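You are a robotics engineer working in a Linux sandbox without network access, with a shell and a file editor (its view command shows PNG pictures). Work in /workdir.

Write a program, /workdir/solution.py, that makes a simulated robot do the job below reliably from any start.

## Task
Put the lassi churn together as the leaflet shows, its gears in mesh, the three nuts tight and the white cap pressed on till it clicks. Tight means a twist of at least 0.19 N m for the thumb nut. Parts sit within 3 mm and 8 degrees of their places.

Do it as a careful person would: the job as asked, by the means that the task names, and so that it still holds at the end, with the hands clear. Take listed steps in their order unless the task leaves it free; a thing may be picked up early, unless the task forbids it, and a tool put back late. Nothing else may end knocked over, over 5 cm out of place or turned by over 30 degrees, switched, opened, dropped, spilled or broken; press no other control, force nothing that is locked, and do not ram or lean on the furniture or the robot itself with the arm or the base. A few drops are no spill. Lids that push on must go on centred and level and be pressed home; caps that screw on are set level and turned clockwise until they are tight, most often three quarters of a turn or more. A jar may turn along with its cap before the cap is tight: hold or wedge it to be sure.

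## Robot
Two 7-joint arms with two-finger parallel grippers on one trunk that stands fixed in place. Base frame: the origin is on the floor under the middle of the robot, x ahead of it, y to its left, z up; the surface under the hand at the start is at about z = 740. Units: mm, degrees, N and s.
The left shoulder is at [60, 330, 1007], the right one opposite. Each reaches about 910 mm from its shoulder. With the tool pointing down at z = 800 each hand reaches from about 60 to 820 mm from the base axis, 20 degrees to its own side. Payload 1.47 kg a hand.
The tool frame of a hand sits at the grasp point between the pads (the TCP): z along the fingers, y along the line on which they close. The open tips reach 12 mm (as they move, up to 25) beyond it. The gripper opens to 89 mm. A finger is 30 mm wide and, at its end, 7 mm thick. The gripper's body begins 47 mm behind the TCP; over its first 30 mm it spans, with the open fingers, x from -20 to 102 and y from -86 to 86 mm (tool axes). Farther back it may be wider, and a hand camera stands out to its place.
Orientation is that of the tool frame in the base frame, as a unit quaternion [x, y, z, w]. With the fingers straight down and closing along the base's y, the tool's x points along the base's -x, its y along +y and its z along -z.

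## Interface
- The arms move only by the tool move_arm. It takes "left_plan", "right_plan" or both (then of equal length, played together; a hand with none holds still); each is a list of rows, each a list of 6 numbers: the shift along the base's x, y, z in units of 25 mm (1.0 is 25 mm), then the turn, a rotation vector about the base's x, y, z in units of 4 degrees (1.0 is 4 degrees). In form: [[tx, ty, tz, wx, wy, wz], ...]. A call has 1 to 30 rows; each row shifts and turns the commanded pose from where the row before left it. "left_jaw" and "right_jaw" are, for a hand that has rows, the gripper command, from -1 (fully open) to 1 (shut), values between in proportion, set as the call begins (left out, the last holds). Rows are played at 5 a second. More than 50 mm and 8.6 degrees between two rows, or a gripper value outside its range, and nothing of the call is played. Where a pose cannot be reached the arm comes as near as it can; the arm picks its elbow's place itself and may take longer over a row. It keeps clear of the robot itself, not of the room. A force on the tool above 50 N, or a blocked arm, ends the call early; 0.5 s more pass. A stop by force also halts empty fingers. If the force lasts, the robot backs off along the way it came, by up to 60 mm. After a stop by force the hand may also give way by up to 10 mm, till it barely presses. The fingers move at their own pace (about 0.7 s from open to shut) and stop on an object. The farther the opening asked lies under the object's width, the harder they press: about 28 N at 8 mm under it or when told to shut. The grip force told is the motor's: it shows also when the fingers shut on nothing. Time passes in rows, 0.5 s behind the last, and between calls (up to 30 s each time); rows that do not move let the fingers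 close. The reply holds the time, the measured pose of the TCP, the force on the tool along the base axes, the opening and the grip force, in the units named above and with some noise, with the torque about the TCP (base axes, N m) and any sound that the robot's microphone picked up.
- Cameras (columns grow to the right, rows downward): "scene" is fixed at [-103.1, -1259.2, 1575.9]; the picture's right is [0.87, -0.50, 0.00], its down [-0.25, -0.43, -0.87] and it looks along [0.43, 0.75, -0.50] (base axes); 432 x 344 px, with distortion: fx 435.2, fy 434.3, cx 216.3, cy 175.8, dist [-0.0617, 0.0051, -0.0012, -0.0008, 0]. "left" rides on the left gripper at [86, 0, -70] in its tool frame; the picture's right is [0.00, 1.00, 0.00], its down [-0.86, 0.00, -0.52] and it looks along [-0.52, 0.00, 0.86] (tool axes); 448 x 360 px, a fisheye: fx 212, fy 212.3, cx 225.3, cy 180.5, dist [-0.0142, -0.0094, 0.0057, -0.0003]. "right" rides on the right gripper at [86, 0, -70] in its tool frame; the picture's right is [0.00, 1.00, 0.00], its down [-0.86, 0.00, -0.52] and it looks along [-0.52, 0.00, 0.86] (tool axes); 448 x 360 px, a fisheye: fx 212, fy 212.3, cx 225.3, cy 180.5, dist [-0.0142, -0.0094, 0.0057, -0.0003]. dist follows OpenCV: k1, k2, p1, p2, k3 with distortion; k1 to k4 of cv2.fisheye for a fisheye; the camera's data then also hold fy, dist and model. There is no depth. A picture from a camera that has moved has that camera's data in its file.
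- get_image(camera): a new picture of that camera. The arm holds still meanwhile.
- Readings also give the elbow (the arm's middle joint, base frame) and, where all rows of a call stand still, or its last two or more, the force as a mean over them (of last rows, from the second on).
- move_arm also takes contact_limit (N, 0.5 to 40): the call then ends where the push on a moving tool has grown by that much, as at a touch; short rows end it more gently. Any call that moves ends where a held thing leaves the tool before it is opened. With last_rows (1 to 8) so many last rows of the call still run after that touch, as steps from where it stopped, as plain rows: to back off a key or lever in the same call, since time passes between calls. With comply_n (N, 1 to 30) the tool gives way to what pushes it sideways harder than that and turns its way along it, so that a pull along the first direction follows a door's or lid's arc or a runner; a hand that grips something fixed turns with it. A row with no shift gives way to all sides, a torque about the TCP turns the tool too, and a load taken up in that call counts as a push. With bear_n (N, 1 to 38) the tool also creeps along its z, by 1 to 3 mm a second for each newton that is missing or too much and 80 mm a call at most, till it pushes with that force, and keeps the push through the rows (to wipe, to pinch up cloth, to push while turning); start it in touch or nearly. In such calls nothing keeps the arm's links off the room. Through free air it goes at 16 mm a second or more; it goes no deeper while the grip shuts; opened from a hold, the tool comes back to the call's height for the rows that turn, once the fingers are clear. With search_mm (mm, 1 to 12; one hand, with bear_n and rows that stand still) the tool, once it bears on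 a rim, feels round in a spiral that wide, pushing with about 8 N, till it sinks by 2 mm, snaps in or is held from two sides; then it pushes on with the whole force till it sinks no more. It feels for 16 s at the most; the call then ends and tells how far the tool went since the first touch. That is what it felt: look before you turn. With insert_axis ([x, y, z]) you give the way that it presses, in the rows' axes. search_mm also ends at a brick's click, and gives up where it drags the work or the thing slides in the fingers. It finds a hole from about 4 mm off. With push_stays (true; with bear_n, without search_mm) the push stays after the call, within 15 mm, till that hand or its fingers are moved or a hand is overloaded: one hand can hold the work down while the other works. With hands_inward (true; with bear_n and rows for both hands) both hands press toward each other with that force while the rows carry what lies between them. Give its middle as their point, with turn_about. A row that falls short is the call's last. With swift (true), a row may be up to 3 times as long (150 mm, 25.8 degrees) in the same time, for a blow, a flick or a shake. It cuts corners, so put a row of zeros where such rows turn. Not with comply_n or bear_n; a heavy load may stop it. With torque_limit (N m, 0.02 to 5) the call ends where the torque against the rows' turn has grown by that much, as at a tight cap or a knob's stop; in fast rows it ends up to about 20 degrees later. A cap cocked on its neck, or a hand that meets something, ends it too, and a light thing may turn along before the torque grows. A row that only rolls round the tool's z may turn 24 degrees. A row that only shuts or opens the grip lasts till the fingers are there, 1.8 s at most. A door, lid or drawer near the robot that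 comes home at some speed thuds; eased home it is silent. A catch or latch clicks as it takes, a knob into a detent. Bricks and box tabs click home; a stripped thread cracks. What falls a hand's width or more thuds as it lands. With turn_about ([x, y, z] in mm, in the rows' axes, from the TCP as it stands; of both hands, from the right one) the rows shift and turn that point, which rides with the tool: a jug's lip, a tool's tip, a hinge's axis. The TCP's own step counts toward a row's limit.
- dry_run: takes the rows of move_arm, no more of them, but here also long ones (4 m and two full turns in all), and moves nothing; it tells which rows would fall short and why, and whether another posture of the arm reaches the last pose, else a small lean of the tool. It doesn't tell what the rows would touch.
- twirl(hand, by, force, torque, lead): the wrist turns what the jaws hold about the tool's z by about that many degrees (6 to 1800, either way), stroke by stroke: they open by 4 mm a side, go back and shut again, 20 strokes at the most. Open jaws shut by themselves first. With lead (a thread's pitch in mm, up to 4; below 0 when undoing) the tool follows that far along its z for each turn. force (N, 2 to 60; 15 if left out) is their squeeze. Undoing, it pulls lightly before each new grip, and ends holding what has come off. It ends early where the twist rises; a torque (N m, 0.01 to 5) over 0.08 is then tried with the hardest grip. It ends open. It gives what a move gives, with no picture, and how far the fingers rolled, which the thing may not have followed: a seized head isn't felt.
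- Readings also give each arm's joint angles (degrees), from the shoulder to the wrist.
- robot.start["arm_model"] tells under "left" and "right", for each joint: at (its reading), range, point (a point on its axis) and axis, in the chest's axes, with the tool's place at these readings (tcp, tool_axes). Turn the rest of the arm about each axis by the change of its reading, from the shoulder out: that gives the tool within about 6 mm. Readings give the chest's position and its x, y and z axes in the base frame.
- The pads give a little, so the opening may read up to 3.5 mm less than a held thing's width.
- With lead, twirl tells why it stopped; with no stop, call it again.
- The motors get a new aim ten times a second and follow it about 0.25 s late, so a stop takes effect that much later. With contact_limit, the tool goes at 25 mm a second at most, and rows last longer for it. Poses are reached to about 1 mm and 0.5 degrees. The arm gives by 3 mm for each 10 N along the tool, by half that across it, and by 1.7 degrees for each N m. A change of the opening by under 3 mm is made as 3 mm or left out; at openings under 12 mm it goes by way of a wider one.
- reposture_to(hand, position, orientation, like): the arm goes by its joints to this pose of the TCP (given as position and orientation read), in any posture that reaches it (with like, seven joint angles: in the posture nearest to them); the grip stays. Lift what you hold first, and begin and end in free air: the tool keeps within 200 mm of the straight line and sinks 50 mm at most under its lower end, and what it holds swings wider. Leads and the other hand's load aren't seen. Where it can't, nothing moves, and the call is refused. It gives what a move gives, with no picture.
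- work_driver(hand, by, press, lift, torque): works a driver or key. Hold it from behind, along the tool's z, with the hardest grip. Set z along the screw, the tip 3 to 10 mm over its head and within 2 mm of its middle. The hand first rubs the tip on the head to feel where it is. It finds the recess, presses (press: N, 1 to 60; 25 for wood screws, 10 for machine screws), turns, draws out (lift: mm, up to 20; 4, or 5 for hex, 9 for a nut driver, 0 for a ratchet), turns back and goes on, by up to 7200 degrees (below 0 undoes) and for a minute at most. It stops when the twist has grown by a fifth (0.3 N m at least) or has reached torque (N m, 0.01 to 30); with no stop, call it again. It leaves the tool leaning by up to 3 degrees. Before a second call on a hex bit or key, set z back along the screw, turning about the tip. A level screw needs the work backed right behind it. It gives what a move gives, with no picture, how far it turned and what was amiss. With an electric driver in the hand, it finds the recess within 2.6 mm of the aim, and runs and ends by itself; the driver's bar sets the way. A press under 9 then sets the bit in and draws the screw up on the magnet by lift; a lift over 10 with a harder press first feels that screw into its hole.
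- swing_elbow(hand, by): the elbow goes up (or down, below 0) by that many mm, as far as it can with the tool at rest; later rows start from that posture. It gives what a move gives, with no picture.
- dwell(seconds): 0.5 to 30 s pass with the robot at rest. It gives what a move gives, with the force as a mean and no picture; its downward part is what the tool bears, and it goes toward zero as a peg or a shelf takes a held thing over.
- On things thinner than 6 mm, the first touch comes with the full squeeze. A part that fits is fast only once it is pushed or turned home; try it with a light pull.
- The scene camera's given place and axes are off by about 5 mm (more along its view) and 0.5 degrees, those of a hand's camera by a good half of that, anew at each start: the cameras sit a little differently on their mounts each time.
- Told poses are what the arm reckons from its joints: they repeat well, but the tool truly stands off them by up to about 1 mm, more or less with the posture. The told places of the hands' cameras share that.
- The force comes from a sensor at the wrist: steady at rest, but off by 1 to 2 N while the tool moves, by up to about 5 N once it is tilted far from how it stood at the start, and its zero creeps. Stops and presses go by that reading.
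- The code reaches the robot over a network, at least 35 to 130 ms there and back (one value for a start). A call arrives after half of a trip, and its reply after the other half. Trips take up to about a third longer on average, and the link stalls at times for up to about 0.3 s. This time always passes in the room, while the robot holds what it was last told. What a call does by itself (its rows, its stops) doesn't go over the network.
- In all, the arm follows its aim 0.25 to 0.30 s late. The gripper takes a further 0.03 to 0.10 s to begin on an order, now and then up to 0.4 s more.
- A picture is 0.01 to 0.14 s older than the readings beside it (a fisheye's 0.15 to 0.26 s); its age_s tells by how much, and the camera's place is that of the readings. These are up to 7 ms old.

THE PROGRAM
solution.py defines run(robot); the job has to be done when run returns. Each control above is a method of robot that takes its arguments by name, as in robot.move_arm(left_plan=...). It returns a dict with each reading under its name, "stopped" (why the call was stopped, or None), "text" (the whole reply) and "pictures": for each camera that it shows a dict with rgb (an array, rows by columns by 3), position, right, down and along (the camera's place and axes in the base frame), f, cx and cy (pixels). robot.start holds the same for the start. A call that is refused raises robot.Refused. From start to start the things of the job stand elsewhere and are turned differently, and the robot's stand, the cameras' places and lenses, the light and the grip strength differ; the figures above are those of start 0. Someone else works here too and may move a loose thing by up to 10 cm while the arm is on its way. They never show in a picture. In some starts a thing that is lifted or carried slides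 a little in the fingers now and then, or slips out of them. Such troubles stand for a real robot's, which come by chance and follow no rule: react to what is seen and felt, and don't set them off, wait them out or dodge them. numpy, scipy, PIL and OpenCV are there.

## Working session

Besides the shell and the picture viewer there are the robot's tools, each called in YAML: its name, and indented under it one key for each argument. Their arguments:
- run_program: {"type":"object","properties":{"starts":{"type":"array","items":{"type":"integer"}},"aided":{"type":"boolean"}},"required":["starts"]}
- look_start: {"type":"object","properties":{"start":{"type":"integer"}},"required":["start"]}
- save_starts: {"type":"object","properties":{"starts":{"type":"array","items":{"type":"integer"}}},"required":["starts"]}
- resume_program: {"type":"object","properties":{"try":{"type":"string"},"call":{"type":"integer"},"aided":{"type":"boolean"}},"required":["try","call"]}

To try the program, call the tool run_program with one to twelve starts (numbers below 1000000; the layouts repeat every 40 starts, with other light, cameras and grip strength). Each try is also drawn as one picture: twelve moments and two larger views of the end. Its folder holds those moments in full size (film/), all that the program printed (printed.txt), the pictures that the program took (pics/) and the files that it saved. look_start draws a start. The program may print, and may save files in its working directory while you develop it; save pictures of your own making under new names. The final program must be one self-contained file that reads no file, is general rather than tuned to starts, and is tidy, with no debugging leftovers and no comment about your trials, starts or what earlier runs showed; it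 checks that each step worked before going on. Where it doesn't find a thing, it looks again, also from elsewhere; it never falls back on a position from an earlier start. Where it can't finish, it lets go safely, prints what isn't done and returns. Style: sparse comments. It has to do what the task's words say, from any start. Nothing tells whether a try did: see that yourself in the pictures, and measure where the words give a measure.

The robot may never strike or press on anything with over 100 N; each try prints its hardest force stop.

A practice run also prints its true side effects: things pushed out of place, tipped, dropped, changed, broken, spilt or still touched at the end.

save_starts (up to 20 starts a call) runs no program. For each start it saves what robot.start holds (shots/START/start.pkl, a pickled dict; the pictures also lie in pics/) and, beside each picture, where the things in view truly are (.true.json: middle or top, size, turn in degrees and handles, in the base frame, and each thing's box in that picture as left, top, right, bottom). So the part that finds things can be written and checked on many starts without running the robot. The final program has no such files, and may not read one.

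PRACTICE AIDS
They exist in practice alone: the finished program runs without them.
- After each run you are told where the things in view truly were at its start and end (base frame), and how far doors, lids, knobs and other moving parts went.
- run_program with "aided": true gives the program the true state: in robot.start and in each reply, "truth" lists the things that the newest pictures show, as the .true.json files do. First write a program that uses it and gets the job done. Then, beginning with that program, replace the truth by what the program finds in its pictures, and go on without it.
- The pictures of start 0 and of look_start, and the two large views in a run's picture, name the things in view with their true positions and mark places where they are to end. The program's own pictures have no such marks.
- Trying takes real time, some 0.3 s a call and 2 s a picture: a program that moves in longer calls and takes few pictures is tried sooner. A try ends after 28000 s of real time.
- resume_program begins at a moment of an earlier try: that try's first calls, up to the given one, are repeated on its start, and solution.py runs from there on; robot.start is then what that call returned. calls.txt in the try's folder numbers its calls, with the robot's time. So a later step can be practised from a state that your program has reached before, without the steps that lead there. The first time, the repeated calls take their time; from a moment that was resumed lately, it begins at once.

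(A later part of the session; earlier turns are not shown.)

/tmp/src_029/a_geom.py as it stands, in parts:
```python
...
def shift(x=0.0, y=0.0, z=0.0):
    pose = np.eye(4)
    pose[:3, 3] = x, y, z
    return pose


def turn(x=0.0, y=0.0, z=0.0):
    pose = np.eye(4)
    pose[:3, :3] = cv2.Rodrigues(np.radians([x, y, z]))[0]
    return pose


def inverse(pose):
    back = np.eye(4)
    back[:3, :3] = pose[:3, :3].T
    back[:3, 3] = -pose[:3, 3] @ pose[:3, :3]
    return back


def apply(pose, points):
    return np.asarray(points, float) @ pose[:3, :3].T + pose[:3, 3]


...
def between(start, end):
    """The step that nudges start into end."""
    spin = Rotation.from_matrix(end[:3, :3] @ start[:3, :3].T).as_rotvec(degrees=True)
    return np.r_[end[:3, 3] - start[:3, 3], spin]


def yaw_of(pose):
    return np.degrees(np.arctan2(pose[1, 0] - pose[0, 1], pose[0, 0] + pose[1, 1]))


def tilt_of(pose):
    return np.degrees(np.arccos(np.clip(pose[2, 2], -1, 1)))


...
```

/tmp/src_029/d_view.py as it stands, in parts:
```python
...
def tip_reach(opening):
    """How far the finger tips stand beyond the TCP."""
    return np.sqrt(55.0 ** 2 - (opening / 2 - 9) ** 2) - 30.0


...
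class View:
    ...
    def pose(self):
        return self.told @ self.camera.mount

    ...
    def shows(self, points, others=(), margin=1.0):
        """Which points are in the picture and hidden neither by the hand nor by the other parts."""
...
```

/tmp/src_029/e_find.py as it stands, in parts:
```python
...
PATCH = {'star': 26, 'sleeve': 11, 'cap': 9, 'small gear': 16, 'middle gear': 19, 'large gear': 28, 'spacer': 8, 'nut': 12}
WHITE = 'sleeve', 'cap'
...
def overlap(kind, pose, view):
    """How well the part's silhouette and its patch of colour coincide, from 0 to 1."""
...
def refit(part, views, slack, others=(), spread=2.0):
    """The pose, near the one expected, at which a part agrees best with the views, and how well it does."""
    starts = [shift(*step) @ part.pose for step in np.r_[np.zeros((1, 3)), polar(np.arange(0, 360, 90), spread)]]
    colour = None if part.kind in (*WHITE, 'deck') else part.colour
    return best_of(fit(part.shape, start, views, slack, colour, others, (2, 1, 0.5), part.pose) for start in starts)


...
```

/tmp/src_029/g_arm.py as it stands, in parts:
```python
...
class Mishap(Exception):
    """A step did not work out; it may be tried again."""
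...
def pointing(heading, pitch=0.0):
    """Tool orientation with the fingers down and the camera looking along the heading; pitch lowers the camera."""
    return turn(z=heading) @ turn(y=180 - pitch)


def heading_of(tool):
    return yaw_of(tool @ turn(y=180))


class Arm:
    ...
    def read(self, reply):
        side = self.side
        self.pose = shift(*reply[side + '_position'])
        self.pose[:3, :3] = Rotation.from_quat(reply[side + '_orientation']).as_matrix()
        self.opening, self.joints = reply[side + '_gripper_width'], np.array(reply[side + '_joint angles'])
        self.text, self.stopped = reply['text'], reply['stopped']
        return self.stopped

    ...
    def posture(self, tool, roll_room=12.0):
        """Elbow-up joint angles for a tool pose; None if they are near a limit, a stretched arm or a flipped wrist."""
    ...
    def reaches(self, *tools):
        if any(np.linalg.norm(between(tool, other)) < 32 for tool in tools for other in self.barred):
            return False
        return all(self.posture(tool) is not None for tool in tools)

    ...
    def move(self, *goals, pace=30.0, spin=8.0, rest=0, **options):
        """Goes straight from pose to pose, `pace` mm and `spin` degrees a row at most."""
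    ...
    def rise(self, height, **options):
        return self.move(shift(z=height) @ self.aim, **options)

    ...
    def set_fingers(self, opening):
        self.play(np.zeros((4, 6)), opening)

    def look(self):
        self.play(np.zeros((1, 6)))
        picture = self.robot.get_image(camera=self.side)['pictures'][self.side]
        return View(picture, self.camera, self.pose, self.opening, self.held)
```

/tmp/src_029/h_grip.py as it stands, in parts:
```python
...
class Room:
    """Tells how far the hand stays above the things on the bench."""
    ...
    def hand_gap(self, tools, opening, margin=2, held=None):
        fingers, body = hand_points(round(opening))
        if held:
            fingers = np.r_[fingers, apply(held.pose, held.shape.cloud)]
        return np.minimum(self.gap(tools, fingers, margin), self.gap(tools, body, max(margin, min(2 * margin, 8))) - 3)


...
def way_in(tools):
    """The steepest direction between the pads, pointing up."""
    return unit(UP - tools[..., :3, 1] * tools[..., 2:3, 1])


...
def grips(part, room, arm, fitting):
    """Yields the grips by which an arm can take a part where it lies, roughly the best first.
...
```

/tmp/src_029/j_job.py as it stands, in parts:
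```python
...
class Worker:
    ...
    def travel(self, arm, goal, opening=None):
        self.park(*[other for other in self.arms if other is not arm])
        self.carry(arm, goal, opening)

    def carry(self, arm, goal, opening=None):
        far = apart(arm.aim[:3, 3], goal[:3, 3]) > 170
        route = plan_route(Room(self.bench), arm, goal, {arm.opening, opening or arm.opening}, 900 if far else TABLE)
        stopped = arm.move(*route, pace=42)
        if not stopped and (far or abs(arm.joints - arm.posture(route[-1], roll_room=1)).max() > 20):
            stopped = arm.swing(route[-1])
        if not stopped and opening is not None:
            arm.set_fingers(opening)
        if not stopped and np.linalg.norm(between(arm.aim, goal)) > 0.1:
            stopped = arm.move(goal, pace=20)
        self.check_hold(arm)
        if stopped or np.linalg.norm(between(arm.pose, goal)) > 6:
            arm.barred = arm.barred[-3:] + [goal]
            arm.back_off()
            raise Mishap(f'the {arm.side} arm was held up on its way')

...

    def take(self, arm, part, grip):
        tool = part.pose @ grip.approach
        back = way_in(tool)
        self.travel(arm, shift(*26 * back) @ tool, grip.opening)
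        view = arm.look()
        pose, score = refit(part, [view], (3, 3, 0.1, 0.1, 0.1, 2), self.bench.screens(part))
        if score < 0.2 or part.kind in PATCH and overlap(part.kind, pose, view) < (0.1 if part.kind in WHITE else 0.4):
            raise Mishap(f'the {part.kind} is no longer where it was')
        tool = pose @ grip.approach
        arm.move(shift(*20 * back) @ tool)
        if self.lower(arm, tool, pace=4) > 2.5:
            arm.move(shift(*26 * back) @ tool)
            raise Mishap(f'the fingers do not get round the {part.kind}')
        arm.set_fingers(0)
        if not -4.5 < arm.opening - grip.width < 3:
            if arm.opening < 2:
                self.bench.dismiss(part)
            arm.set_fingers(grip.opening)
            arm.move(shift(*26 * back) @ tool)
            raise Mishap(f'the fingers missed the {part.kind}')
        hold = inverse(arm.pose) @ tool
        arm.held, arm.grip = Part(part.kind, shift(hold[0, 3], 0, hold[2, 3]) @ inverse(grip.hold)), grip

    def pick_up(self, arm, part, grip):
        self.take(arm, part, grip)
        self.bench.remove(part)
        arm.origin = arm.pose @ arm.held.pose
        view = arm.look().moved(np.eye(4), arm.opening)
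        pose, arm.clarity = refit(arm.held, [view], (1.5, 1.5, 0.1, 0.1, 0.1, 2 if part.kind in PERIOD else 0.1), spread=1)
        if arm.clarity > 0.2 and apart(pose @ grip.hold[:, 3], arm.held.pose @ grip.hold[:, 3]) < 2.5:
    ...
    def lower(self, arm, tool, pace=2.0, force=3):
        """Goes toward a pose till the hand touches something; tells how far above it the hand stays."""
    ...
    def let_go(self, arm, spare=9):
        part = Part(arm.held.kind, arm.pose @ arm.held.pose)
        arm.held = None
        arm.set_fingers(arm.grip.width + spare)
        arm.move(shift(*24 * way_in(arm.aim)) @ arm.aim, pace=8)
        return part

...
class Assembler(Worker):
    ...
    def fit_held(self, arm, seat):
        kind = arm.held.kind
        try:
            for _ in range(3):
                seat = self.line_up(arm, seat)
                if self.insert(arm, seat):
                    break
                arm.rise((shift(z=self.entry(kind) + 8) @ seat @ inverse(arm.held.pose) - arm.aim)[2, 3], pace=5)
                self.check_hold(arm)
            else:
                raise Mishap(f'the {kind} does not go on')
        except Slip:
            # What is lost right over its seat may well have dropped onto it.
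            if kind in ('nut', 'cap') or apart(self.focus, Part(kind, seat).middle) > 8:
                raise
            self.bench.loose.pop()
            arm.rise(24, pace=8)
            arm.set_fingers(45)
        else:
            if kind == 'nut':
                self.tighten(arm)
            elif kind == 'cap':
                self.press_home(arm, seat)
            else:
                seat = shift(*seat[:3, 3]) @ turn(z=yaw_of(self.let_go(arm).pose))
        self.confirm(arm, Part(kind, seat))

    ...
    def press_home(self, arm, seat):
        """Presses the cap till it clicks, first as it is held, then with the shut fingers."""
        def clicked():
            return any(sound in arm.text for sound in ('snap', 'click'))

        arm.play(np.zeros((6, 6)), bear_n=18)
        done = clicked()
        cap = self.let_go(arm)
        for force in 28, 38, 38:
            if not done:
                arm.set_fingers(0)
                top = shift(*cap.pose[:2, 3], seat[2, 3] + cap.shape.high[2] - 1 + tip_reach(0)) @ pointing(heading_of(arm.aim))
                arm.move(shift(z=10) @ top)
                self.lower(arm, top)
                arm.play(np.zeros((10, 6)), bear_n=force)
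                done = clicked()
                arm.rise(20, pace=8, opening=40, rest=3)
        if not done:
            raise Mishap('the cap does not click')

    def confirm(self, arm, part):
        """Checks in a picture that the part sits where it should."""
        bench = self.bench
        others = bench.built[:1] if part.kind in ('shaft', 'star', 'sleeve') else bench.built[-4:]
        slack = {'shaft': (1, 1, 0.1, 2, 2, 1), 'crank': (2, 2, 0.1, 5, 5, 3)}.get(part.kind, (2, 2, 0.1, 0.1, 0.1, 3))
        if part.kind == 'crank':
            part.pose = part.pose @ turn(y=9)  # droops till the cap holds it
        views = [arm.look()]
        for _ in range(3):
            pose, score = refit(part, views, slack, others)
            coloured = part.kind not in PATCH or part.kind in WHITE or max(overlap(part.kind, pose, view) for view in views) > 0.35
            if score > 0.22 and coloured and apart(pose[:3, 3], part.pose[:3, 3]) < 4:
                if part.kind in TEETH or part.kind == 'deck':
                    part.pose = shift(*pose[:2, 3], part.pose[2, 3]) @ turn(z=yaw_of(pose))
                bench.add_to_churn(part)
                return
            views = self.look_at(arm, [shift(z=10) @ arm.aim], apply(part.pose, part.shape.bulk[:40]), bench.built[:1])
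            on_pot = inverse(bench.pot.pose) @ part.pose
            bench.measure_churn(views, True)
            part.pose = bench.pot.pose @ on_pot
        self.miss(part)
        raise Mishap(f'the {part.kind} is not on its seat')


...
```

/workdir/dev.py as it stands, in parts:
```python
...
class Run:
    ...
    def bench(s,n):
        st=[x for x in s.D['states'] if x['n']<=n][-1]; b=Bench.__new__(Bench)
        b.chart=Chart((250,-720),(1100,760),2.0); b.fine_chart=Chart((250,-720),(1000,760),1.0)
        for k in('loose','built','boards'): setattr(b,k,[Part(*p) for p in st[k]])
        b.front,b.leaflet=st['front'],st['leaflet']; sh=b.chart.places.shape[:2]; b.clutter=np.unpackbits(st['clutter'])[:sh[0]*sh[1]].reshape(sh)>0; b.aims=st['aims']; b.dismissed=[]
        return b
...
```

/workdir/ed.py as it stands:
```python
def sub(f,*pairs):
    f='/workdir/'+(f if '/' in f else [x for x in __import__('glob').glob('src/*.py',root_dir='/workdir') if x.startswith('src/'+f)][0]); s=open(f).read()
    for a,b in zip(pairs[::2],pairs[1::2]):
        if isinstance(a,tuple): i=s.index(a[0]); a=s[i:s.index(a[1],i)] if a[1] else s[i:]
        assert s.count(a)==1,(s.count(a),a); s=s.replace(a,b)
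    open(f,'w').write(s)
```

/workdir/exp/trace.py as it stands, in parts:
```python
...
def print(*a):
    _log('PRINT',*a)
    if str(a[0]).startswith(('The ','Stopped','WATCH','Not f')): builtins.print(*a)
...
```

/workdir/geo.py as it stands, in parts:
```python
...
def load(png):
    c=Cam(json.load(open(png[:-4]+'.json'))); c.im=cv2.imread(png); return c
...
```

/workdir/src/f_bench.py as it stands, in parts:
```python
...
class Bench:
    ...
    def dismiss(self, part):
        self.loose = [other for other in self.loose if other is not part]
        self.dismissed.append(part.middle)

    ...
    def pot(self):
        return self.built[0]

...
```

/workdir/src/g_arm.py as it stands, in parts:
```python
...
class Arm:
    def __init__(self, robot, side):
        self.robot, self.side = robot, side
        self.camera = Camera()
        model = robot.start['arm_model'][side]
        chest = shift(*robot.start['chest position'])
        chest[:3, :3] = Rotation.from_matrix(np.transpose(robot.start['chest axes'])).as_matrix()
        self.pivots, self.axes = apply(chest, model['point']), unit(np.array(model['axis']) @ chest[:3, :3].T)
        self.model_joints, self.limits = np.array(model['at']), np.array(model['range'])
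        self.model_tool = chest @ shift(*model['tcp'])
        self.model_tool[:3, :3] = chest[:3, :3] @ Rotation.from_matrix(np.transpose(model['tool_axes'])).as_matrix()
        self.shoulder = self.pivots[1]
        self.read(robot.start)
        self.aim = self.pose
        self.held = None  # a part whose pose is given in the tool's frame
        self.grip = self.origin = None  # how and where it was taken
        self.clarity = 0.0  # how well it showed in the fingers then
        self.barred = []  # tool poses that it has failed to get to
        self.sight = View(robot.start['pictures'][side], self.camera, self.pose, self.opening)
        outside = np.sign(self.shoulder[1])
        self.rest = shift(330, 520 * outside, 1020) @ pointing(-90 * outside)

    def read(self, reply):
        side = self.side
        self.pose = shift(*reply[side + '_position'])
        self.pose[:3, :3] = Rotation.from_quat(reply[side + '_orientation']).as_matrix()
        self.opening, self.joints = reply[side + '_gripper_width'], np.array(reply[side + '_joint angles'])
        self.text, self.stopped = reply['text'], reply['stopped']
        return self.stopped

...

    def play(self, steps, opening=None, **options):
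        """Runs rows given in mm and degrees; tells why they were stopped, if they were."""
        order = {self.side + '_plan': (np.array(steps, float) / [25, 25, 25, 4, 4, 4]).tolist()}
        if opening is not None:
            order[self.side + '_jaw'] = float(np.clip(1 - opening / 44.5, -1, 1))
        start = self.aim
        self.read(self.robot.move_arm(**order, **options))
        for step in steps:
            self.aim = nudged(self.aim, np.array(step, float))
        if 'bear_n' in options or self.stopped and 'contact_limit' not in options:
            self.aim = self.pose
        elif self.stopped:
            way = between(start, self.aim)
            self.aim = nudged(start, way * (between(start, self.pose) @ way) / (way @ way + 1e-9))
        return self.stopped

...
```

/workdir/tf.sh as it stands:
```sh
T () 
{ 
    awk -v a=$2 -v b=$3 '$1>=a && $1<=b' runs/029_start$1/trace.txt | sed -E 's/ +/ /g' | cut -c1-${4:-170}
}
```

View /workdir/v/a.jpg

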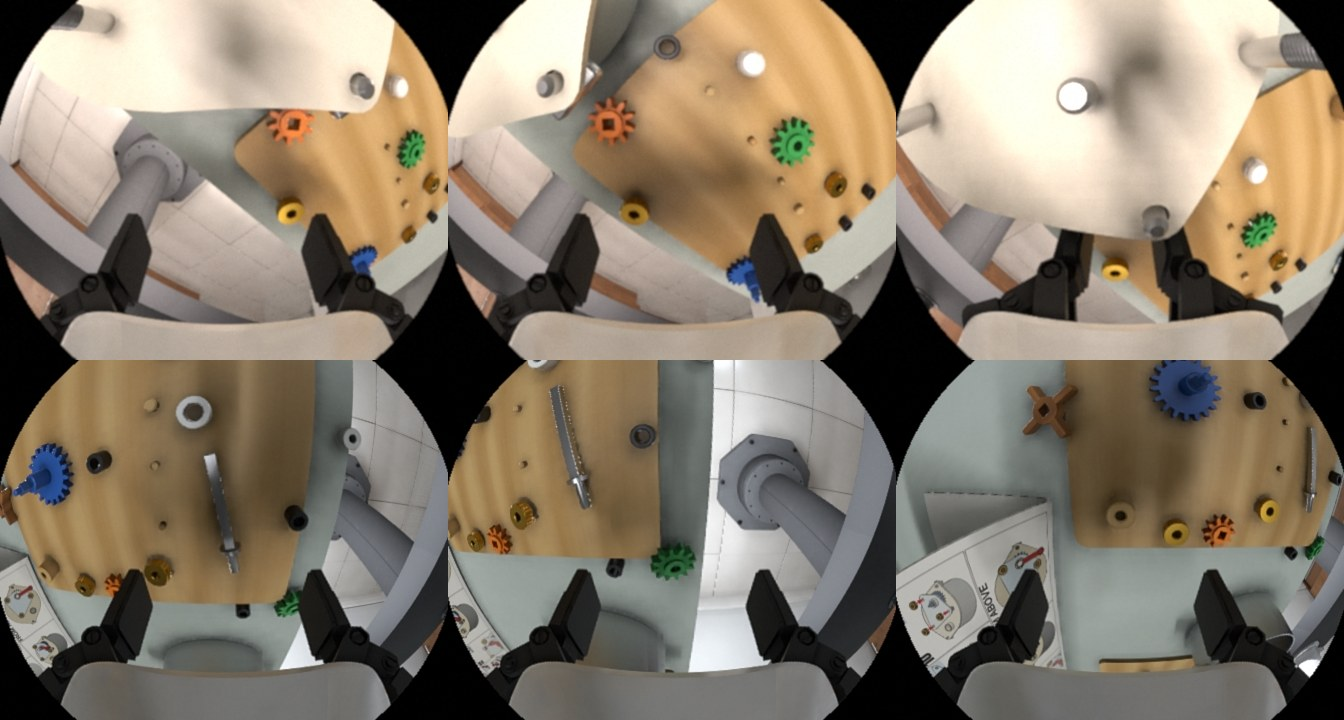

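```bash
cd /workdir && . ./tf.sh; T 133 232 275 170; T 144 957 1169 150 | grep -v "recognise\|find_plate" | head -20; grep -n "def shows" -A22 src/d_view.py; grep -n "def squared" -A14 src/e_find.py; grep -n "def scan" -A40 src/e_find.py; grep -n "def overlap" -A16 src/e_find.py; grep -n "'shaft'" src/c_parts.py; grep -n "^RIM\|RIM =" src/*.py
```

```text
 235 355 recognise => small gear [232, 235] [361.7 -66.7 746.2] y101.6 t23.2 s1.11
 235 355 locate => small gear real 509
 235 355 take right small gear [361.5 -52.9 778.4] h87 t23 skew 0 hold [-0. 0. 35.] h-15 t0 w19 o35
 240 364 refit => small gear [240] d[-0.4 -0.2 -0. 0. 0. 0.7] s0.43 ov0.71
 242 367 lower => -0.7 at [360.9 -53.3 777.7] h87 t23 F[ 1. -0.3 0.1]
 245 371 PRINT small gear: the fingers missed the small gear
 252 378 recognise => small gear [249, 252] [359.3 -65.9 745.9] y101.9 t21.7 s1.05
 252 378 locate => small gear real 534
 252 378 take right small gear [359. -53. 778.4] h87 t22 skew 0 hold [-0. 0. 35.] h-15 t0 w19 o35
 257 387 refit => small gear [257] d[-0. -0.1 -0. 0. 0. 0.8] s0.43 ov0.75
 259 390 lower => -0.5 at [358.2 -52.8 777.9] h87 t22 F[ 1.1 -0.3 0. ]
 262 394 PRINT small gear: the fingers missed the small gear
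 269 401 recognise => small gear [266, 269] [356. -65.2 745.5] y101.7 t20.4 s1.10
 269 401 locate => small gear real 557
 269 401 take right small gear [355.4 -55.7 771.2] h102 t20 skew 0 hold [-0. 0. 27.4] h0 t0 w34.6 o50.6
 274 410 refit => small gear [274] d[-0.4 0.5 -0. 0. 0. 0.2] s0.46 ov0.74
 997 1628 survey => [('sleeve', [720.0, 80.0])]
1037 1717 survey => [('sleeve', [660.0, -214.0])]
1094 1798 survey => []
1133 1859 survey => []
1163 1933 survey => []
1169 1952 PRINT cap: the left arm was held up on its way
1169 1952 PRINT Stopped: the cap could not be fitted
160:    def shows(self, points, others=(), margin=1.0):
161-        """Which points are in the picture and hidden neither by the hand nor by the other parts."""
162-        pixels = self.project(points)
163-        seen = (pixels > 3).all(axis=1) & (pixels < np.array(self.rgb.shape[1::-1]) - 4).all(axis=1)
164-        seen &= np.linalg.norm((pixels - self.centre) / self.focal, axis=1) < 1.03
165-        to_hand = inverse(self.hand)
166-        eye = apply(to_hand, self.pose[:3, 3])
167-        rays = apply(to_hand, points) - eye
168-        for low, high in screening_boxes(self.opening):
169-            near, far = box_span(eye, rays, low - margin, high + margin)
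170-            seen &= (near > far) | (near > 1) | (far < 0)
171-        if self.held:
172-            others = [*others, Part(self.held.kind, self.hand @ self.held.pose)]
173-        for other in others:
174-            back = inverse(other.pose)
175-            seen[seen] = ~other.shape.hit(apply(back, self.pose[:3, 3]), apply(back, points[seen]))
176-        return seen
177-
178-
179-def sample(image, pixels):
180-    return cv2.remap(image, pixels.astype(np.float32), None, cv2.INTER_CUBIC, borderMode=cv2.BORDER_REPLICATE)
181-
182-
150:def squared(kind, pose, views, turns, others=()):
151-    """The pose turned by that one of the turns at which the faint edges of the part's square show best."""
152-    slips = np.array(list(itertools.product(np.arange(-1.5, 1.6, 0.5), repeat=2)))[:, None]
153-
154-    def contrast(trial, view):
155-        outline = Outline(SHAPES[kind], trial, view, None, others)
156-        on_square = abs(abs(outline.points[:, :2]).max(axis=1) - 4.2) < 0.3
157-        points, directions = outline.points[on_square], outline.directions[on_square]
158-        if len(points) < 10:
159-            return 0.0
160-        pixels = view.project(apply(trial, points))
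161-        across = unit(view.project(apply(trial, points + 0.1 * directions)) - pixels)[:, ::-1] * [-0.8, 0.8]
162-        slopes = sample(view.tones, pixels + across + slips) - sample(view.tones, pixels - across + slips)
163-        edge = np.unique(np.cross(points, directions).round(1) + 0.0, axis=0, return_inverse=True)[1].ravel()
164-        return sum(np.linalg.norm(slopes[:, edge == k].sum(axis=1), axis=1) for k in set(edge)).max() / np.sqrt(len(points))
224:def scan(kind, views, places, others):
225-    """Finds a grey part that lies on one of these places by its edges; returns its pose and how well it agrees."""
226-    shape, found, trials = SHAPES[kind], [], [(np.eye(4), 0.0)]
227-    if kind == 'shaft':
228-        poses = [turn(z=yaw) @ turn(y=LYING_SHAFT) for yaw in range(0, 180, 6)]
229-    else:
230-        poses = [turn()] + [turn(z=yaw) @ turn(y=90) for yaw in range(0, 180, 15)]
231-    poses = [shift(*-apply(pose, shape.middle)[:2], -apply(pose, shape.hull)[:, 2].min()) @ pose for pose in poses]
232-    tiles = np.floor(places[:, :2] / 50) @ [1, 1j]
233-    for tile in (places[tiles == number] for number in np.unique(tiles)):
234-        near = facing(views, tile.mean(axis=0), 3)
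235-        for pose in poses:
236-            scores = edge_scores(shape, pose, tile, near, others)
237-            found.append((scores.max(), tile[np.argmax(scores)], pose, near))
238-    for _, place, pose, near in sorted(found, key=lambda entry: -entry[0])[:24]:
239-        for yaw, slide in itertools.product((0, 180), (-8, 0, 8)) if kind == 'shaft' else [(0, 0)]:
240-            trial, _ = fit(shape, shift(*place) @ turn(z=yaw) @ pose @ shift(z=slide), near, (4, 4, 1, 1.5, 1.5, 5), None, others)
241-            bulk = apply(trial, shape.bulk[:60])
242-            grey = [(view.shows(bulk, others) * sample(view.mask(GREY), view.project(bulk[None]))).mean() for view in near]
243-            trials.append((trial, evidence(shape, trial, near, None, others) * np.clip(sum(sorted(grey)[-2:]) / 1.2, 0, 1)))
244-    return best_of(trials)
245-
246-
247-def find_plate(kind, chart, views, allowed, z):
248-    """The pose of the deck or the cover, and how well it agrees with the views."""
249-    def looks(view):
250-        return [view.mask(PAINT[kind])] if kind == 'deck' else [view.mask('glass steel white'), view.mask('glass steel white blend')]
251-
252-    shape, trials = SHAPES[kind], []
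253-    for layer in np.float32(chart.lay(views, z, looks)[0] * allowed(chart.places)):
254-        starts = [stencil(chart, layer, shape.solids[0].outline, np.arange(first, first + 60, 5))[0] for first in range(0, 360, 60)]
255-        for _, start in sorted(starts, key=lambda found: -found[0])[:3]:
256-            near = facing(views, apply(start, z * UP), 3)
257-            pose, _ = fit(shape, shift(z=z) @ start, near, (6, 6, 5, 5, 5, 5), PAINT.get(kind), reaches=(7, 4, 2))
258-            trials.append(fit(shape, pose, near, (4, 4, 4, 5, 5, 3), reaches=(3, 1.5, 0.7)))
259-    return best_of(trials)
260-
261-
262-def turned_by_ears(pose, views, turns):
263-    """The pot's pose, turned by one of the turns if its ears show clearly better there."""
264-    def support(angle):
92:def overlap(kind, pose, view):
93-    """How well the part's silhouette and its patch of colour coincide, from 0 to 1."""
94-    shape, eye, back = SHAPES[kind], view.pose[:3, 3], inverse(pose)
95-    middle = apply(pose, shape.middle)
96-    size = 1.2 * shape.radius * view.focal[0] / np.linalg.norm(middle - eye)
97-    pixels = view.project(middle) + size * np.dstack(np.mgrid[-1:1:36j, -1:1:36j])
98-    covered = shape.hit(apply(back, eye), apply(back, eye + view.rays(pixels).reshape(-1, 3)), True).reshape(36, 36)
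99-    clear, mask = (np.clip(sample(image, pixels), 0, 1) for image in (view.clear, view.mask(TINT[kind])))
100-    return (clear * covered * mask).sum() / ((clear * np.maximum(covered, mask)).sum() + 1)
101-
102-
103-def bore_shade(shape, pose, view):
104-    """Above zero if the bore is dark where the view looks into it, below zero if it is not."""
105-    bore, total = shape.bores[0], 0.0
106-    for z, sense in (bore.z0, -1), (bore.z1, 1):
107-        facing_eye = sense * unit(apply(inverse(pose), view.pose[:3, 3]) - z * UP)[2]
108-        if not shape.contains((z + sense) * UP):
19:    'shaft': Shape([disc(3.5, 0, 20), disc(9, 20, 24), block(8, 8, 24, 98)]),
47:PERIOD = {'pot': 180, 'shaft': 90, 'star': 90, 'deck': 360, 'small gear': 180, 'middle gear': 30, 'large gear': 180,
src/c_parts.py:13:RIM = 86.0
```

```bash
cd /workdir && cat > t_shaft.py <<'E'
from dev import *
class Rb: start=pickle.load(open('shots/25/start.pkl','rb')); Refused=ValueError
R=Run('29:154'); J=Assembler(Rb()); J.bench=b=R.bench(144)
part=[p for p in b.loose if p.kind=='shaft'][0]; print(part.pose, b.pot.pose[:3,3], yaw_of(b.pot.pose))
room=Room(b,[part])
for arm in J.arms:
    t=time.time(); G=list(itertools.islice(grips(part,room,arm,True),500)); print(arm.side,len(G),time.time()-t)
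    for g in G[:400:6]:
        T=part.pose@g.hold
        out=[]
        for yaw in range(0,360,30):
            tool=b.pot.pose@shift(z=5.7)@turn(z=yaw)@g.hold
            out.append('%4.0f%s%s'%(room.hand_gap(tool,17,2),'P' if arm.posture(tool,30) is not None else '-','R' if arm.reaches(shift(z=35)@tool) else '-'))
        print(g.hold[:3,3],'tilt %.0f'%tilt_of(g.hold@turn(y=180)),'camup %.2f'%T[2,0],' '.join(out))
E
timeout 300 python t_shaft.py
```

```text
[[   0.      0.98    0.2   489.39]
 [   0.09    0.2    -0.97 -180.49]
 [  -1.      0.02   -0.09  759.81]
 [   0.      0.      0.      1.  ]] [517.76  40.74 740.  ] 167.96060701005698
left 0 0.1354353427886963
right 0 0.14204859733581543
```

```bash
cd /workdir && grep -H "snap\|click" runs/0{2[0-9]}_start*/trace.txt | sed -E 's/ +/ /g; s#runs/##; s#/trace.txt##' | cut -c1-150; cat exp/trace.py | head -80; cat exp/drop.py; cat mkdrop.py
```

```text
# ---- dev tracing (never in the final program)
import builtins,pickle,time,traceback
np.set_printoptions(precision=1,suppress=True,linewidth=200)
_S=dict(t=0,n=0,truth={},depth=0,views=[],t0=time.time(),job=None)
def _log(*a):
    with open('trace.txt','a') as f: builtins.print(f"{_S['n']:4d} {_S['t']:5.0f} "+' '*_S['depth'],*a,file=f)
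def print(*a):
    _log('PRINT',*a)
    if str(a[0]).startswith(('The ','Stopped','WATCH','Not f')): builtins.print(*a)
def _p(p): return f"{p[:3,3]} y{yaw_of(p):.1f} t{tilt_of(p):.1f}"
def _h(p): return f"{p[:3,3]} h{heading_of(p):.0f} t{180-tilt_of(p):.0f}"
_KIND=lambda n:{'gear deck':'deck','gear cover':'cover'}.get(n,n if n.endswith('gear') else n.split()[-1])
def _err(kind,pose):
    m=SHAPES[kind].middle.copy()
    if kind=='deck': m[2]=10
    m=apply(pose,m); c=[t for t in _S['truth'] if _KIND(t['name'])==kind]
    if not c: return ''
    t=min(c,key=lambda t:np.linalg.norm(m-t['centre']))
    return f" ERR{m-t['centre']} y{wrap(yaw_of(pose)-t['yaw'],min(PERIOD[kind],90) if kind in TEETH else PERIOD.get(kind,1e-3)):.1f} T{t['tilt']}"
class _Robot:
    def __init__(s,r): s.r=r; s.start=r.start; s.Refused=r.Refused
    def __getattr__(s,name):
        def call(**k):
            try: o=getattr(s.r,name)(**k)
            except s.Refused as e: _log('REFUSED',name,e); raise
            _S['o']=o if 'time_s' in o and name!='get_image' else _S.get('o'); _S['n']+=1; _S['t']=o.get('time_s',_S['t'])
            if name=='get_image' and 'truth' in o: _S['truth']=o['truth']
            x=' | '.join(l for l in o['text'].split('\n') if l.strip() and not l.startswith(('left_','right_','chest','time_s','left joints','right joints','stops so far')))
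            x=x.replace('the force on the tool changed by as much as was asked','touch').replace("; the commanded pose now lies on the row's line, as far along as the tool got",'').replace('; the commanded pose is now the measured one','')
            if x and name!='get_image' and not x.endswith('hand): touch') or 'heard' in x: _log('  >',name,{a:b for a,b in k.items() if not a.endswith('plan') and name!='reposture_to'},x[:300])
            return o
        return call
def _wrap(cls,name,before=None,after=None):
    g=globals() if cls is None else None; f=g[name] if g else getattr(cls,name)
    def w(*a,**k):
        if before and (x:=before(*a,**k)): _log(name,x)
        _S['depth']+=1
        try: r=f(*a,**k)
        finally: _S['depth']-=1
        if after: _log(name,'=>',after(r,*a,**k))
        return r
    if g: g[name]=w
    else: setattr(cls,name,w)
_read=Arm.read
def _read2(s,r):
    s.force=np.array(r[s.side+'_contact_force']); return _read(s,r)
Arm.read=_read2
_look=Arm.look
def _look2(s):
    v=_look(s); v.n=_S['n']; _S['views'].append((v.n,s.side,v.hand,v.opening,v.held and (v.held.kind,v.held.pose))); return v
Arm.look=_look2
_ns=lambda vs:[getattr(v,'n',0) for v in vs]
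_F=[]
def _fit(kind,pose,views): _F.append((_S['n'],kind,pose,_ns(views),bool(views) and np.allclose(views[0].hand,np.eye(4)))); return ''
def _save():
    j=_S['job']; pickle.dump(dict(views=_S['views'],fits=_F,cams={a.side:(a.camera.mount,a.camera.cast) for a in j.arms},states=_S.get('states')),open('dbg.pkl','wb'))
def _state(s,kind):
    b=s.bench; pk=lambda L:[(p.kind,p.pose,p.sure) for p in L]
    _S.setdefault('states',[]).append(dict(n=_S['n'],kind=kind,loose=pk(b.loose),built=pk(b.built),boards=pk(b.boards),front=b.front,leaflet=b.leaflet,clutter=np.packbits(b.clutter),aims=[a.aim for a in s.arms])); _save(); return f"{kind} real {time.time()-_S['t0']:.0f}"
_wrap(Assembler,'see_through',lambda s,k:'======== '+_state(s,k))
_wrap(Assembler,'slide_pot',lambda s,*a:(s.strain(s.bench.pot.pose),a),lambda r,s,*a:_p(s.bench.pot.pose))
_wrap(Assembler,'fish_out',lambda s,p:p.kind,lambda r,s,p:[p.kind for p in s.bench.built])
_wrap(None,'scan',None,lambda r,k,v,*a:f"{k} {_ns(v)[:2]} {_p(r[0])} s{r[1]:.2f}{_err(k,r[0])}{_fit(k,r[0],v[:2])}")
_wrap(Worker,'survey',lambda s:'',lambda r,s:[(p.kind,p.middle[:2].round().tolist()) for p in s.bench.loose])
_wrap(Worker,'begin',lambda s:_S.update(job=s),lambda r,s:[(p.kind,p.middle[:2].round().tolist()) for p in s.bench.built+s.bench.loose])
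_wrap(Worker,'locate',None,lambda r,s,k:_state(s,k))
_wrap(Worker,'take',lambda s,a,p,g:f"{a.side} {p.kind} {_h(p.pose@g.approach)} skew {between(p.pose@g.hold,p.pose@g.approach)[5]:.0f} hold {_h(g.hold)} w{g.width} o{g.opening}",lambda r,s,a,p,g:f"w{a.opening} F{a.force} grip {_S['o'][a.side+'_grip_force']}")
_wrap(Worker,'set_down',lambda s,a,g:_p(g)+' tool '+_h(g@a.grip.hold))
_wrap(Worker,'lower',None,lambda r,s,a,*x,**k:f"{r:.1f} at {_h(a.pose)} F{a.force}")
_wrap(Assembler,'insert',lambda s,a,seat:f"{_p(seat)} mouth {s.mouth(a.held.kind)[:2]} off {(a.pose-a.aim)[:3,3]}",lambda r,*a:r)
_wrap(Assembler,'prove_tight',None,lambda r,s,a,w,t:f"{r} {t:.3f} {_h(a.pose)}")
_wrap(Assembler,'measure_held',lambda s,a,v:_S.update(hp=a.held.pose) or '',lambda r,s,a,v:f"d{between(_S['hp'],a.held.pose)}"+_err(a.held.kind,v[-1].hand@a.held.pose)+_fit(a.held.kind,v[-1].hand@a.held.pose,v[-1:]))
_wrap(None,'find_plate',None,lambda r,k,c,v,*a:f"{k} {_p(r[0])} s{r[1]:.2f}")
_wrap(Assembler,'confirm',lambda s,a,p:'')
_roll=Arm.roll
def _roll2(a,angle,**k):
    r=_roll(a,angle,**k)
    if angle>0: _log(f"roll {angle:.0f} {_h(a.pose)} F{a.force} w{a.opening}")


STEPS=STEPS[:4]
_TAB={(432.8, 164.0, 1072.7, 429.1, -174.8, 1006.0): [('shaft', '150'), ('star1', '45')], (415.9, 203.5, 1052.2, 427.5, -177.0, 1073.2): [('shaft', '30'), ('sleeve', '35')], (425.9, 182.5, 1053.7, 348.6, -178.6, 1101.9): [('shaft', '115'), ('star2', '45')], (367.9, 134.3, 1089.8, 403.5, -226.6, 1070.0): [('star1', '30'), ('sleeve', '120')], (429.0, 173.5, 1000.1, 457.6, -659.4, 1086.1): [('shaft', '300')], (450.2, 107.3, 1056.8, 461.9, -305.1, 1036.4): [('sleeve', '45')], (475.1, 126.9, 1055.2, 412.9, -210.1, 1033.0): [('shaft', '55')], (393.8, 242.8, 1074.2, 450.0, -107.6, 1005.5): [('star2', '25')], (443.7, 131.5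, 1009.4, 384.6, -257.7, 1107.7): [('shaft', '140'), ('sleeve', '20')], (488.6, 101.1, 1022.2, 427.9, -319.3, 1020.7): [('star1', '110'), ('star2', '60')], (445.5, 123.9, 1033.3, 432.1, -250.9, 1098.7): [('shaft', '10')], (446.3, 214.9, 1006.1, 438.6, -148.8, 1009.9): [('star1', '200'), ('sleeve', '200')]}
_pick=Worker.pick_up
def _pick2(s,arm,part,grip):
    _pick(s,arm,part,grip)
    key=np.r_[s.robot.start['left_position'],s.robot.start['right_position']]; k=min(_TAB,key=lambda k:np.linalg.norm(key-k)); todo=_TAB[k]
    name=part.kind+(str(len(s.bench.fitted(part.kind))+1) if part.kind in COUNT else '')
    if np.linalg.norm(key-k)>3 or not todo or todo[0][0]!=name: return
    where=todo.pop(0)[1]; c=s.bench.pot.middle; o=apply(arm.origin,part.shape.middle); d=apart(o,c)
    xy=c+(o-c)*min(float(where)/d,1); low=apply(arm.aim@arm.held.pose,part.shape.hull)[:,2].min()
    z=max(apply(p.pose,p.shape.hull)[:,2].max() for p in s.bench.built)+18
    s.travel(arm,shift(*(xy-o)[:2],z-low)@arm.aim); _log('LET GO ON PURPOSE',name,where)
    arm.set_fingers(arm.opening+12); arm.set_fingers(0); s.check_hold(arm)
Worker.pick_up=_pick2
# mkdrop.py NSTEPS start:kind@where[,kind@where] ...  -> exp/drop.py (dev only: lets go of parts on purpose to make test states)
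import sys,pickle
tab={}
for a in sys.argv[2:]:
    s,_,w=a.partition(':'); st=pickle.load(open(f'shots/{s}/start.pkl','rb'))
    tab[tuple(st['left_position']+st['right_position'])]=[tuple(x.replace('_',' ').split('@')) for x in w.split(',') if x]
open('exp/drop.py','w').write(f'''

STEPS=STEPS[:{sys.argv[1]}]
_TAB={tab!r}
_pick=Worker.pick_up
def _pick2(s,arm,part,grip):
    _pick(s,arm,part,grip)
    key=np.r_[s.robot.start['left_position'],s.robot.start['right_position']]; k=min(_TAB,key=lambda k:np.linalg.norm(key-k)); todo=_TAB[k]
    name=part.kind+(str(len(s.bench.fitted(part.kind))+1) if part.kind in COUNT else '')
    if np.linalg.norm(key-k)>3 or not todo or todo[0][0]!=name: return
    where=todo.pop(0)[1]; c=s.bench.pot.middle; o=apply(arm.origin,part.shape.middle); d=apart(o,c)
    xy=c+(o-c)*min(float(where)/d,1); low=apply(arm.aim@arm.held.pose,part.shape.hull)[:,2].min()
    z=max(apply(p.pose,p.shape.hull)[:,2].max() for p in s.bench.built)+18
    s.travel(arm,shift(*(xy-o)[:2],z-low)@arm.aim); _log('LET GO ON PURPOSE',name,where)
    arm.set_fingers(arm.opening+12); arm.set_fingers(0); s.check_hold(arm)
Worker.pick_up=_pick2
''')grep: runs/0{2[0-9]}_start*/trace.txt: No such file or directory
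```

```bash
cd /workdir && sed -i 's/^room=Room/part.pose=shift(z=2.2)@part.pose\nroom=Room/' t_shaft.py && timeout 300 python t_shaft.py
```

```text
[[   0.      0.98    0.2   489.39]
 [   0.09    0.2    -0.97 -180.49]
 [  -1.      0.02   -0.09  759.81]
 [   0.      0.      0.      1.  ]] [517.76  40.74 740.  ] 167.96060701005698
left 0 0.12534666061401367
right 43 0.3093137741088867
[-22.82   0.    71.02] tilt 45 camup 0.77    1--  -10--    1--  -17--  -17PR  -10PR    1PR  -10PR    1--    1PR    1PR  -10PR
[-24.23   0.    72.44] tilt 45 camup 0.77    3--   -8--    3--  -15--  -15PR   -8PR    3PR   -8PR    3--    3PR    3PR   -8PR
[-23.76   0.    69.66] tilt 50 camup 0.71   -5--  -16--   -5--  -28--  -28PR  -16PR   -5PR  -16-R   -5--   -5PR   -5PR  -16PR
[-24.52   0.    74.21] tilt 50 camup 0.71   -0--  -11--   -0--  -23--  -23PR  -11PR   -0PR  -11-R   -0--   -0PR   -0PR  -11PR
[-24.23   0.    67.87] tilt 55 camup 0.64  -11--  -22--  -11--  -39--  -39PR  -22PR  -11PR  -22--  -11--  -11PR  -11PR  -22PR
[-24.88   0.    78.44] tilt 50 camup 0.71    4--   -7--    4--  -19--  -19PR   -7PR    4PR   -7-R    4--    4PR    4PR   -7PR
[-25.46   0.    68.73] tilt 55 camup 0.64  -11--  -22--  -11--  -38--  -38PR  -22PR  -11PR  -22--  -11--  -11PR  -11PR  -22PR
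[-25.86   0.    69.02] tilt 55 camup 0.64  -10--  -21--  -10--  -38--  -38PR  -21PR  -16PR  -21--  -10--  -10PR  -10PR  -21PR
```

```bash
cd /workdir; grep -H "snap\|click" runs/02*_start*/trace.txt | sed -E 's/ +/ /g; s#runs/##; s#/trace.txt##' | cut -c1-130; grep -n "\.text" src/*.py
python - <<'E'
from ed import sub
sub('g_', """        self.read(robot.start)
        self.aim = self.pose
""", """        self.clicked = False
        self.read(robot.start)
        self.aim = self.pose
""",
"""        self.barred = []  # tool poses that it has failed to get to
""", """        self.barred = []  # tool poses that it has failed to get to, or to take a part at
        self.failed_at = np.eye(4)
""",
"""        self.text, self.stopped = reply['text'], reply['stopped']
""", """        self.clicked |= any(sound in reply['text'] for sound in ('snap', 'click'))
        self.stopped = reply['stopped']
""",
"""    def play(self, steps""", """    def bar(self, tool):
        self.barred = self.barred[-3:] + [tool]

    def play(self, steps""")
sub('j_', """            arm.barred = arm.barred[-3:] + [goal]
""", """            arm.bar(goal)
""",
("    def take(self, arm, part, grip):", "        hold = inverse(arm.pose) @ tool"), """    def take(self, arm, part, grip):
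        def failure(reason):
            if np.linalg.norm(between(arm.failed_at, tool)) < 10:
                arm.bar(tool)
            arm.failed_at = tool
            return Mishap(reason)

        tool, screens, bulk = part.pose @ grip.approach, self.bench.screens(part), apply(part.pose, part.shape.bulk)
        back = way_in(tool)
        self.travel(arm, shift(*26 * back) @ tool, grip.opening)
        view = arm.look()
        shown = view.shows(bulk, screens).sum() / max(view.shows(bulk).sum(), 1)
        if shown > 0.6:
            pose, score = refit(part, [view], (3, 3, 0.1, 0.1, 0.1, 2), screens)
            if score < 0.2 or part.kind in PATCH and overlap(part.kind, pose, view) < shown * (0.1 if part.kind in WHITE else 0.4):
                raise failure(f'the {part.kind} is no longer where it was')
            tool = pose @ grip.approach
        arm.move(shift(*20 * back) @ tool)
        if self.lower(arm, tool, pace=4) > 2.5:
            arm.move(shift(*26 * back) @ tool)
            raise failure(f'the fingers do not get round the {part.kind}')
        arm.set_fingers(0)
        if not -4.5 < arm.opening - grip.width < 3:
            if arm.opening < 2:
                self.bench.dismiss(part)
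            arm.set_fingers(grip.opening)
            arm.move(shift(*26 * back) @ tool)
            raise failure(f'the fingers missed the {part.kind}')
""",
("        def clicked():", "    def confirm(self"), """        arm.play(np.zeros((6, 6)), bear_n=18)
        cap = self.let_go(arm)
        for force in 28, 38, 38:
            if not arm.clicked:
                arm.set_fingers(0)
                top = shift(*cap.pose[:2, 3], seat[2, 3] + cap.shape.high[2] - 1 + tip_reach(0)) @ pointing(heading_of(arm.aim))
                arm.move(shift(z=10) @ top)
                self.lower(arm, top)
                arm.play(np.zeros((10, 6)), bear_n=force)
                arm.rise(20, pace=8, opening=40, rest=3)
        if not arm.clicked:
            raise Mishap('the cap does not click')

""",
"""        kind = arm.held.kind
        try:
""", """        kind, arm.clicked = arm.held.kind, False
        try:
""")
E
sed -n '/def take/,/def pick_up/p' src/j_job.py | tail -12; sed -n '/def press_home/,/def confirm/p' src/j_job.py; cat ed.py
```

```text
020_start42: 777 1206 > move_arm {'bear_n': 18} heard: snap
020_start44: 896 1508 > move_arm {'bear_n': 28} heard: snap
021_start41: 825 1327 > move_arm {'bear_n': 28} heard: snap
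021_start45:1190 1829 > move_arm {'bear_n': 28} heard: snap
021_start49: 918 1440 > move_arm {'bear_n': 28} heard: snap
021_start58: 975 1526 > move_arm {'bear_n': 28} heard: snap
021_start75: 960 1477 > move_arm {'bear_n': 28} heard: snap
021_start77: 972 1496 > move_arm {'bear_n': 18} heard: snap
025_start52: 871 1406 > move_arm {'bear_n': 28} heard: snap
025_start57: 943 1549 > move_arm {'bear_n': 28} heard: snap
025_start65:1107 1792 > move_arm {'bear_n': 28} heard: snap
025_start66:1005 1570 > move_arm {'bear_n': 28} heard: snap
026_start113:1060 1742 > move_arm {'bear_n': 18} heard: snap
026_start118: 840 1399 > move_arm {'bear_n': 28} heard: snap
026_start40: 885 1406 > move_arm {'bear_n': 18} heard: snap
026_start43: 915 1648 > move_arm {'bear_n': 28} heard: snap
026_start46: 824 1356 > move_arm {'bear_n': 28} heard: snap
026_start54: 842 1375 > move_arm {'bear_n': 18} heard: snap
029_start127: 911 1481 > move_arm {'bear_n': 18} heard: snap
029_start128: 881 1407 > move_arm {'bear_n': 28} heard: snap
029_start130:1017 1647 > move_arm {'bear_n': 18} heard: snap
029_start131: 911 1448 > move_arm {'bear_n': 28} heard: snap
029_start133: 905 1432 > move_arm {'bear_n': 18} heard: snap
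029_start135: 978 1604 > move_arm {'bear_n': 18} heard: snap
029_start141:1032 1739 > move_arm {'bear_n': 28} heard: snap
029_start144: 937 1534 > move_arm {'contact_limit': 6} heard: snap | stopped in row 8 (right hand): touch
029_start144: 956 1568 PRINT cap: the cap does not click
029_start152: 908 1437 > move_arm {'bear_n': 28} heard: snap
src/g_arm.py:50:        self.text, self.stopped = reply['text'], reply['stopped']
src/j_job.py:619:            return any(sound in arm.text for sound in ('snap', 'click'))
            raise failure(f'the fingers do not get round the {part.kind}')
        arm.set_fingers(0)
        if not -4.5 < arm.opening - grip.width < 3:
            if arm.opening < 2:
                self.bench.dismiss(part)
            arm.set_fingers(grip.opening)
            arm.move(shift(*26 * back) @ tool)
            raise failure(f'the fingers missed the {part.kind}')
        hold = inverse(arm.pose) @ tool
        arm.held, arm.grip = Part(part.kind, shift(hold[0, 3], 0, hold[2, 3]) @ inverse(grip.hold)), grip

    def pick_up(self, arm, part, grip):
    def press_home(self, arm, seat):
        """Presses the cap till it clicks, first as it is held, then with the shut fingers."""
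        arm.play(np.zeros((6, 6)), bear_n=18)
        cap = self.let_go(arm)
        for force in 28, 38, 38:
            if not arm.clicked:
                arm.set_fingers(0)
                top = shift(*cap.pose[:2, 3], seat[2, 3] + cap.shape.high[2] - 1 + tip_reach(0)) @ pointing(heading_of(arm.aim))
                arm.move(shift(z=10) @ top)
                self.lower(arm, top)
                arm.play(np.zeros((10, 6)), bear_n=force)
                arm.rise(20, pace=8, opening=40, rest=3)
        if not arm.clicked:
            raise Mishap('the cap does not click')

    def confirm(self, arm, part):
def sub(f,*pairs):
    f='/workdir/'+(f if '/' in f else [x for x in __import__('glob').glob('src/*.py',root_dir='/workdir') if x.startswith('src/'+f)][0]); s=open(f).read()
    for a,b in zip(pairs[::2],pairs[1::2]):
        if isinstance(a,tuple): i=s.index(a[0]); a=s[i:s.index(a[1],i)] if a[1] else s[i:]
        assert s.count(a)==1,(s.count(a),a); s=s.replace(a,b)
    open(f,'w').write(s)
```

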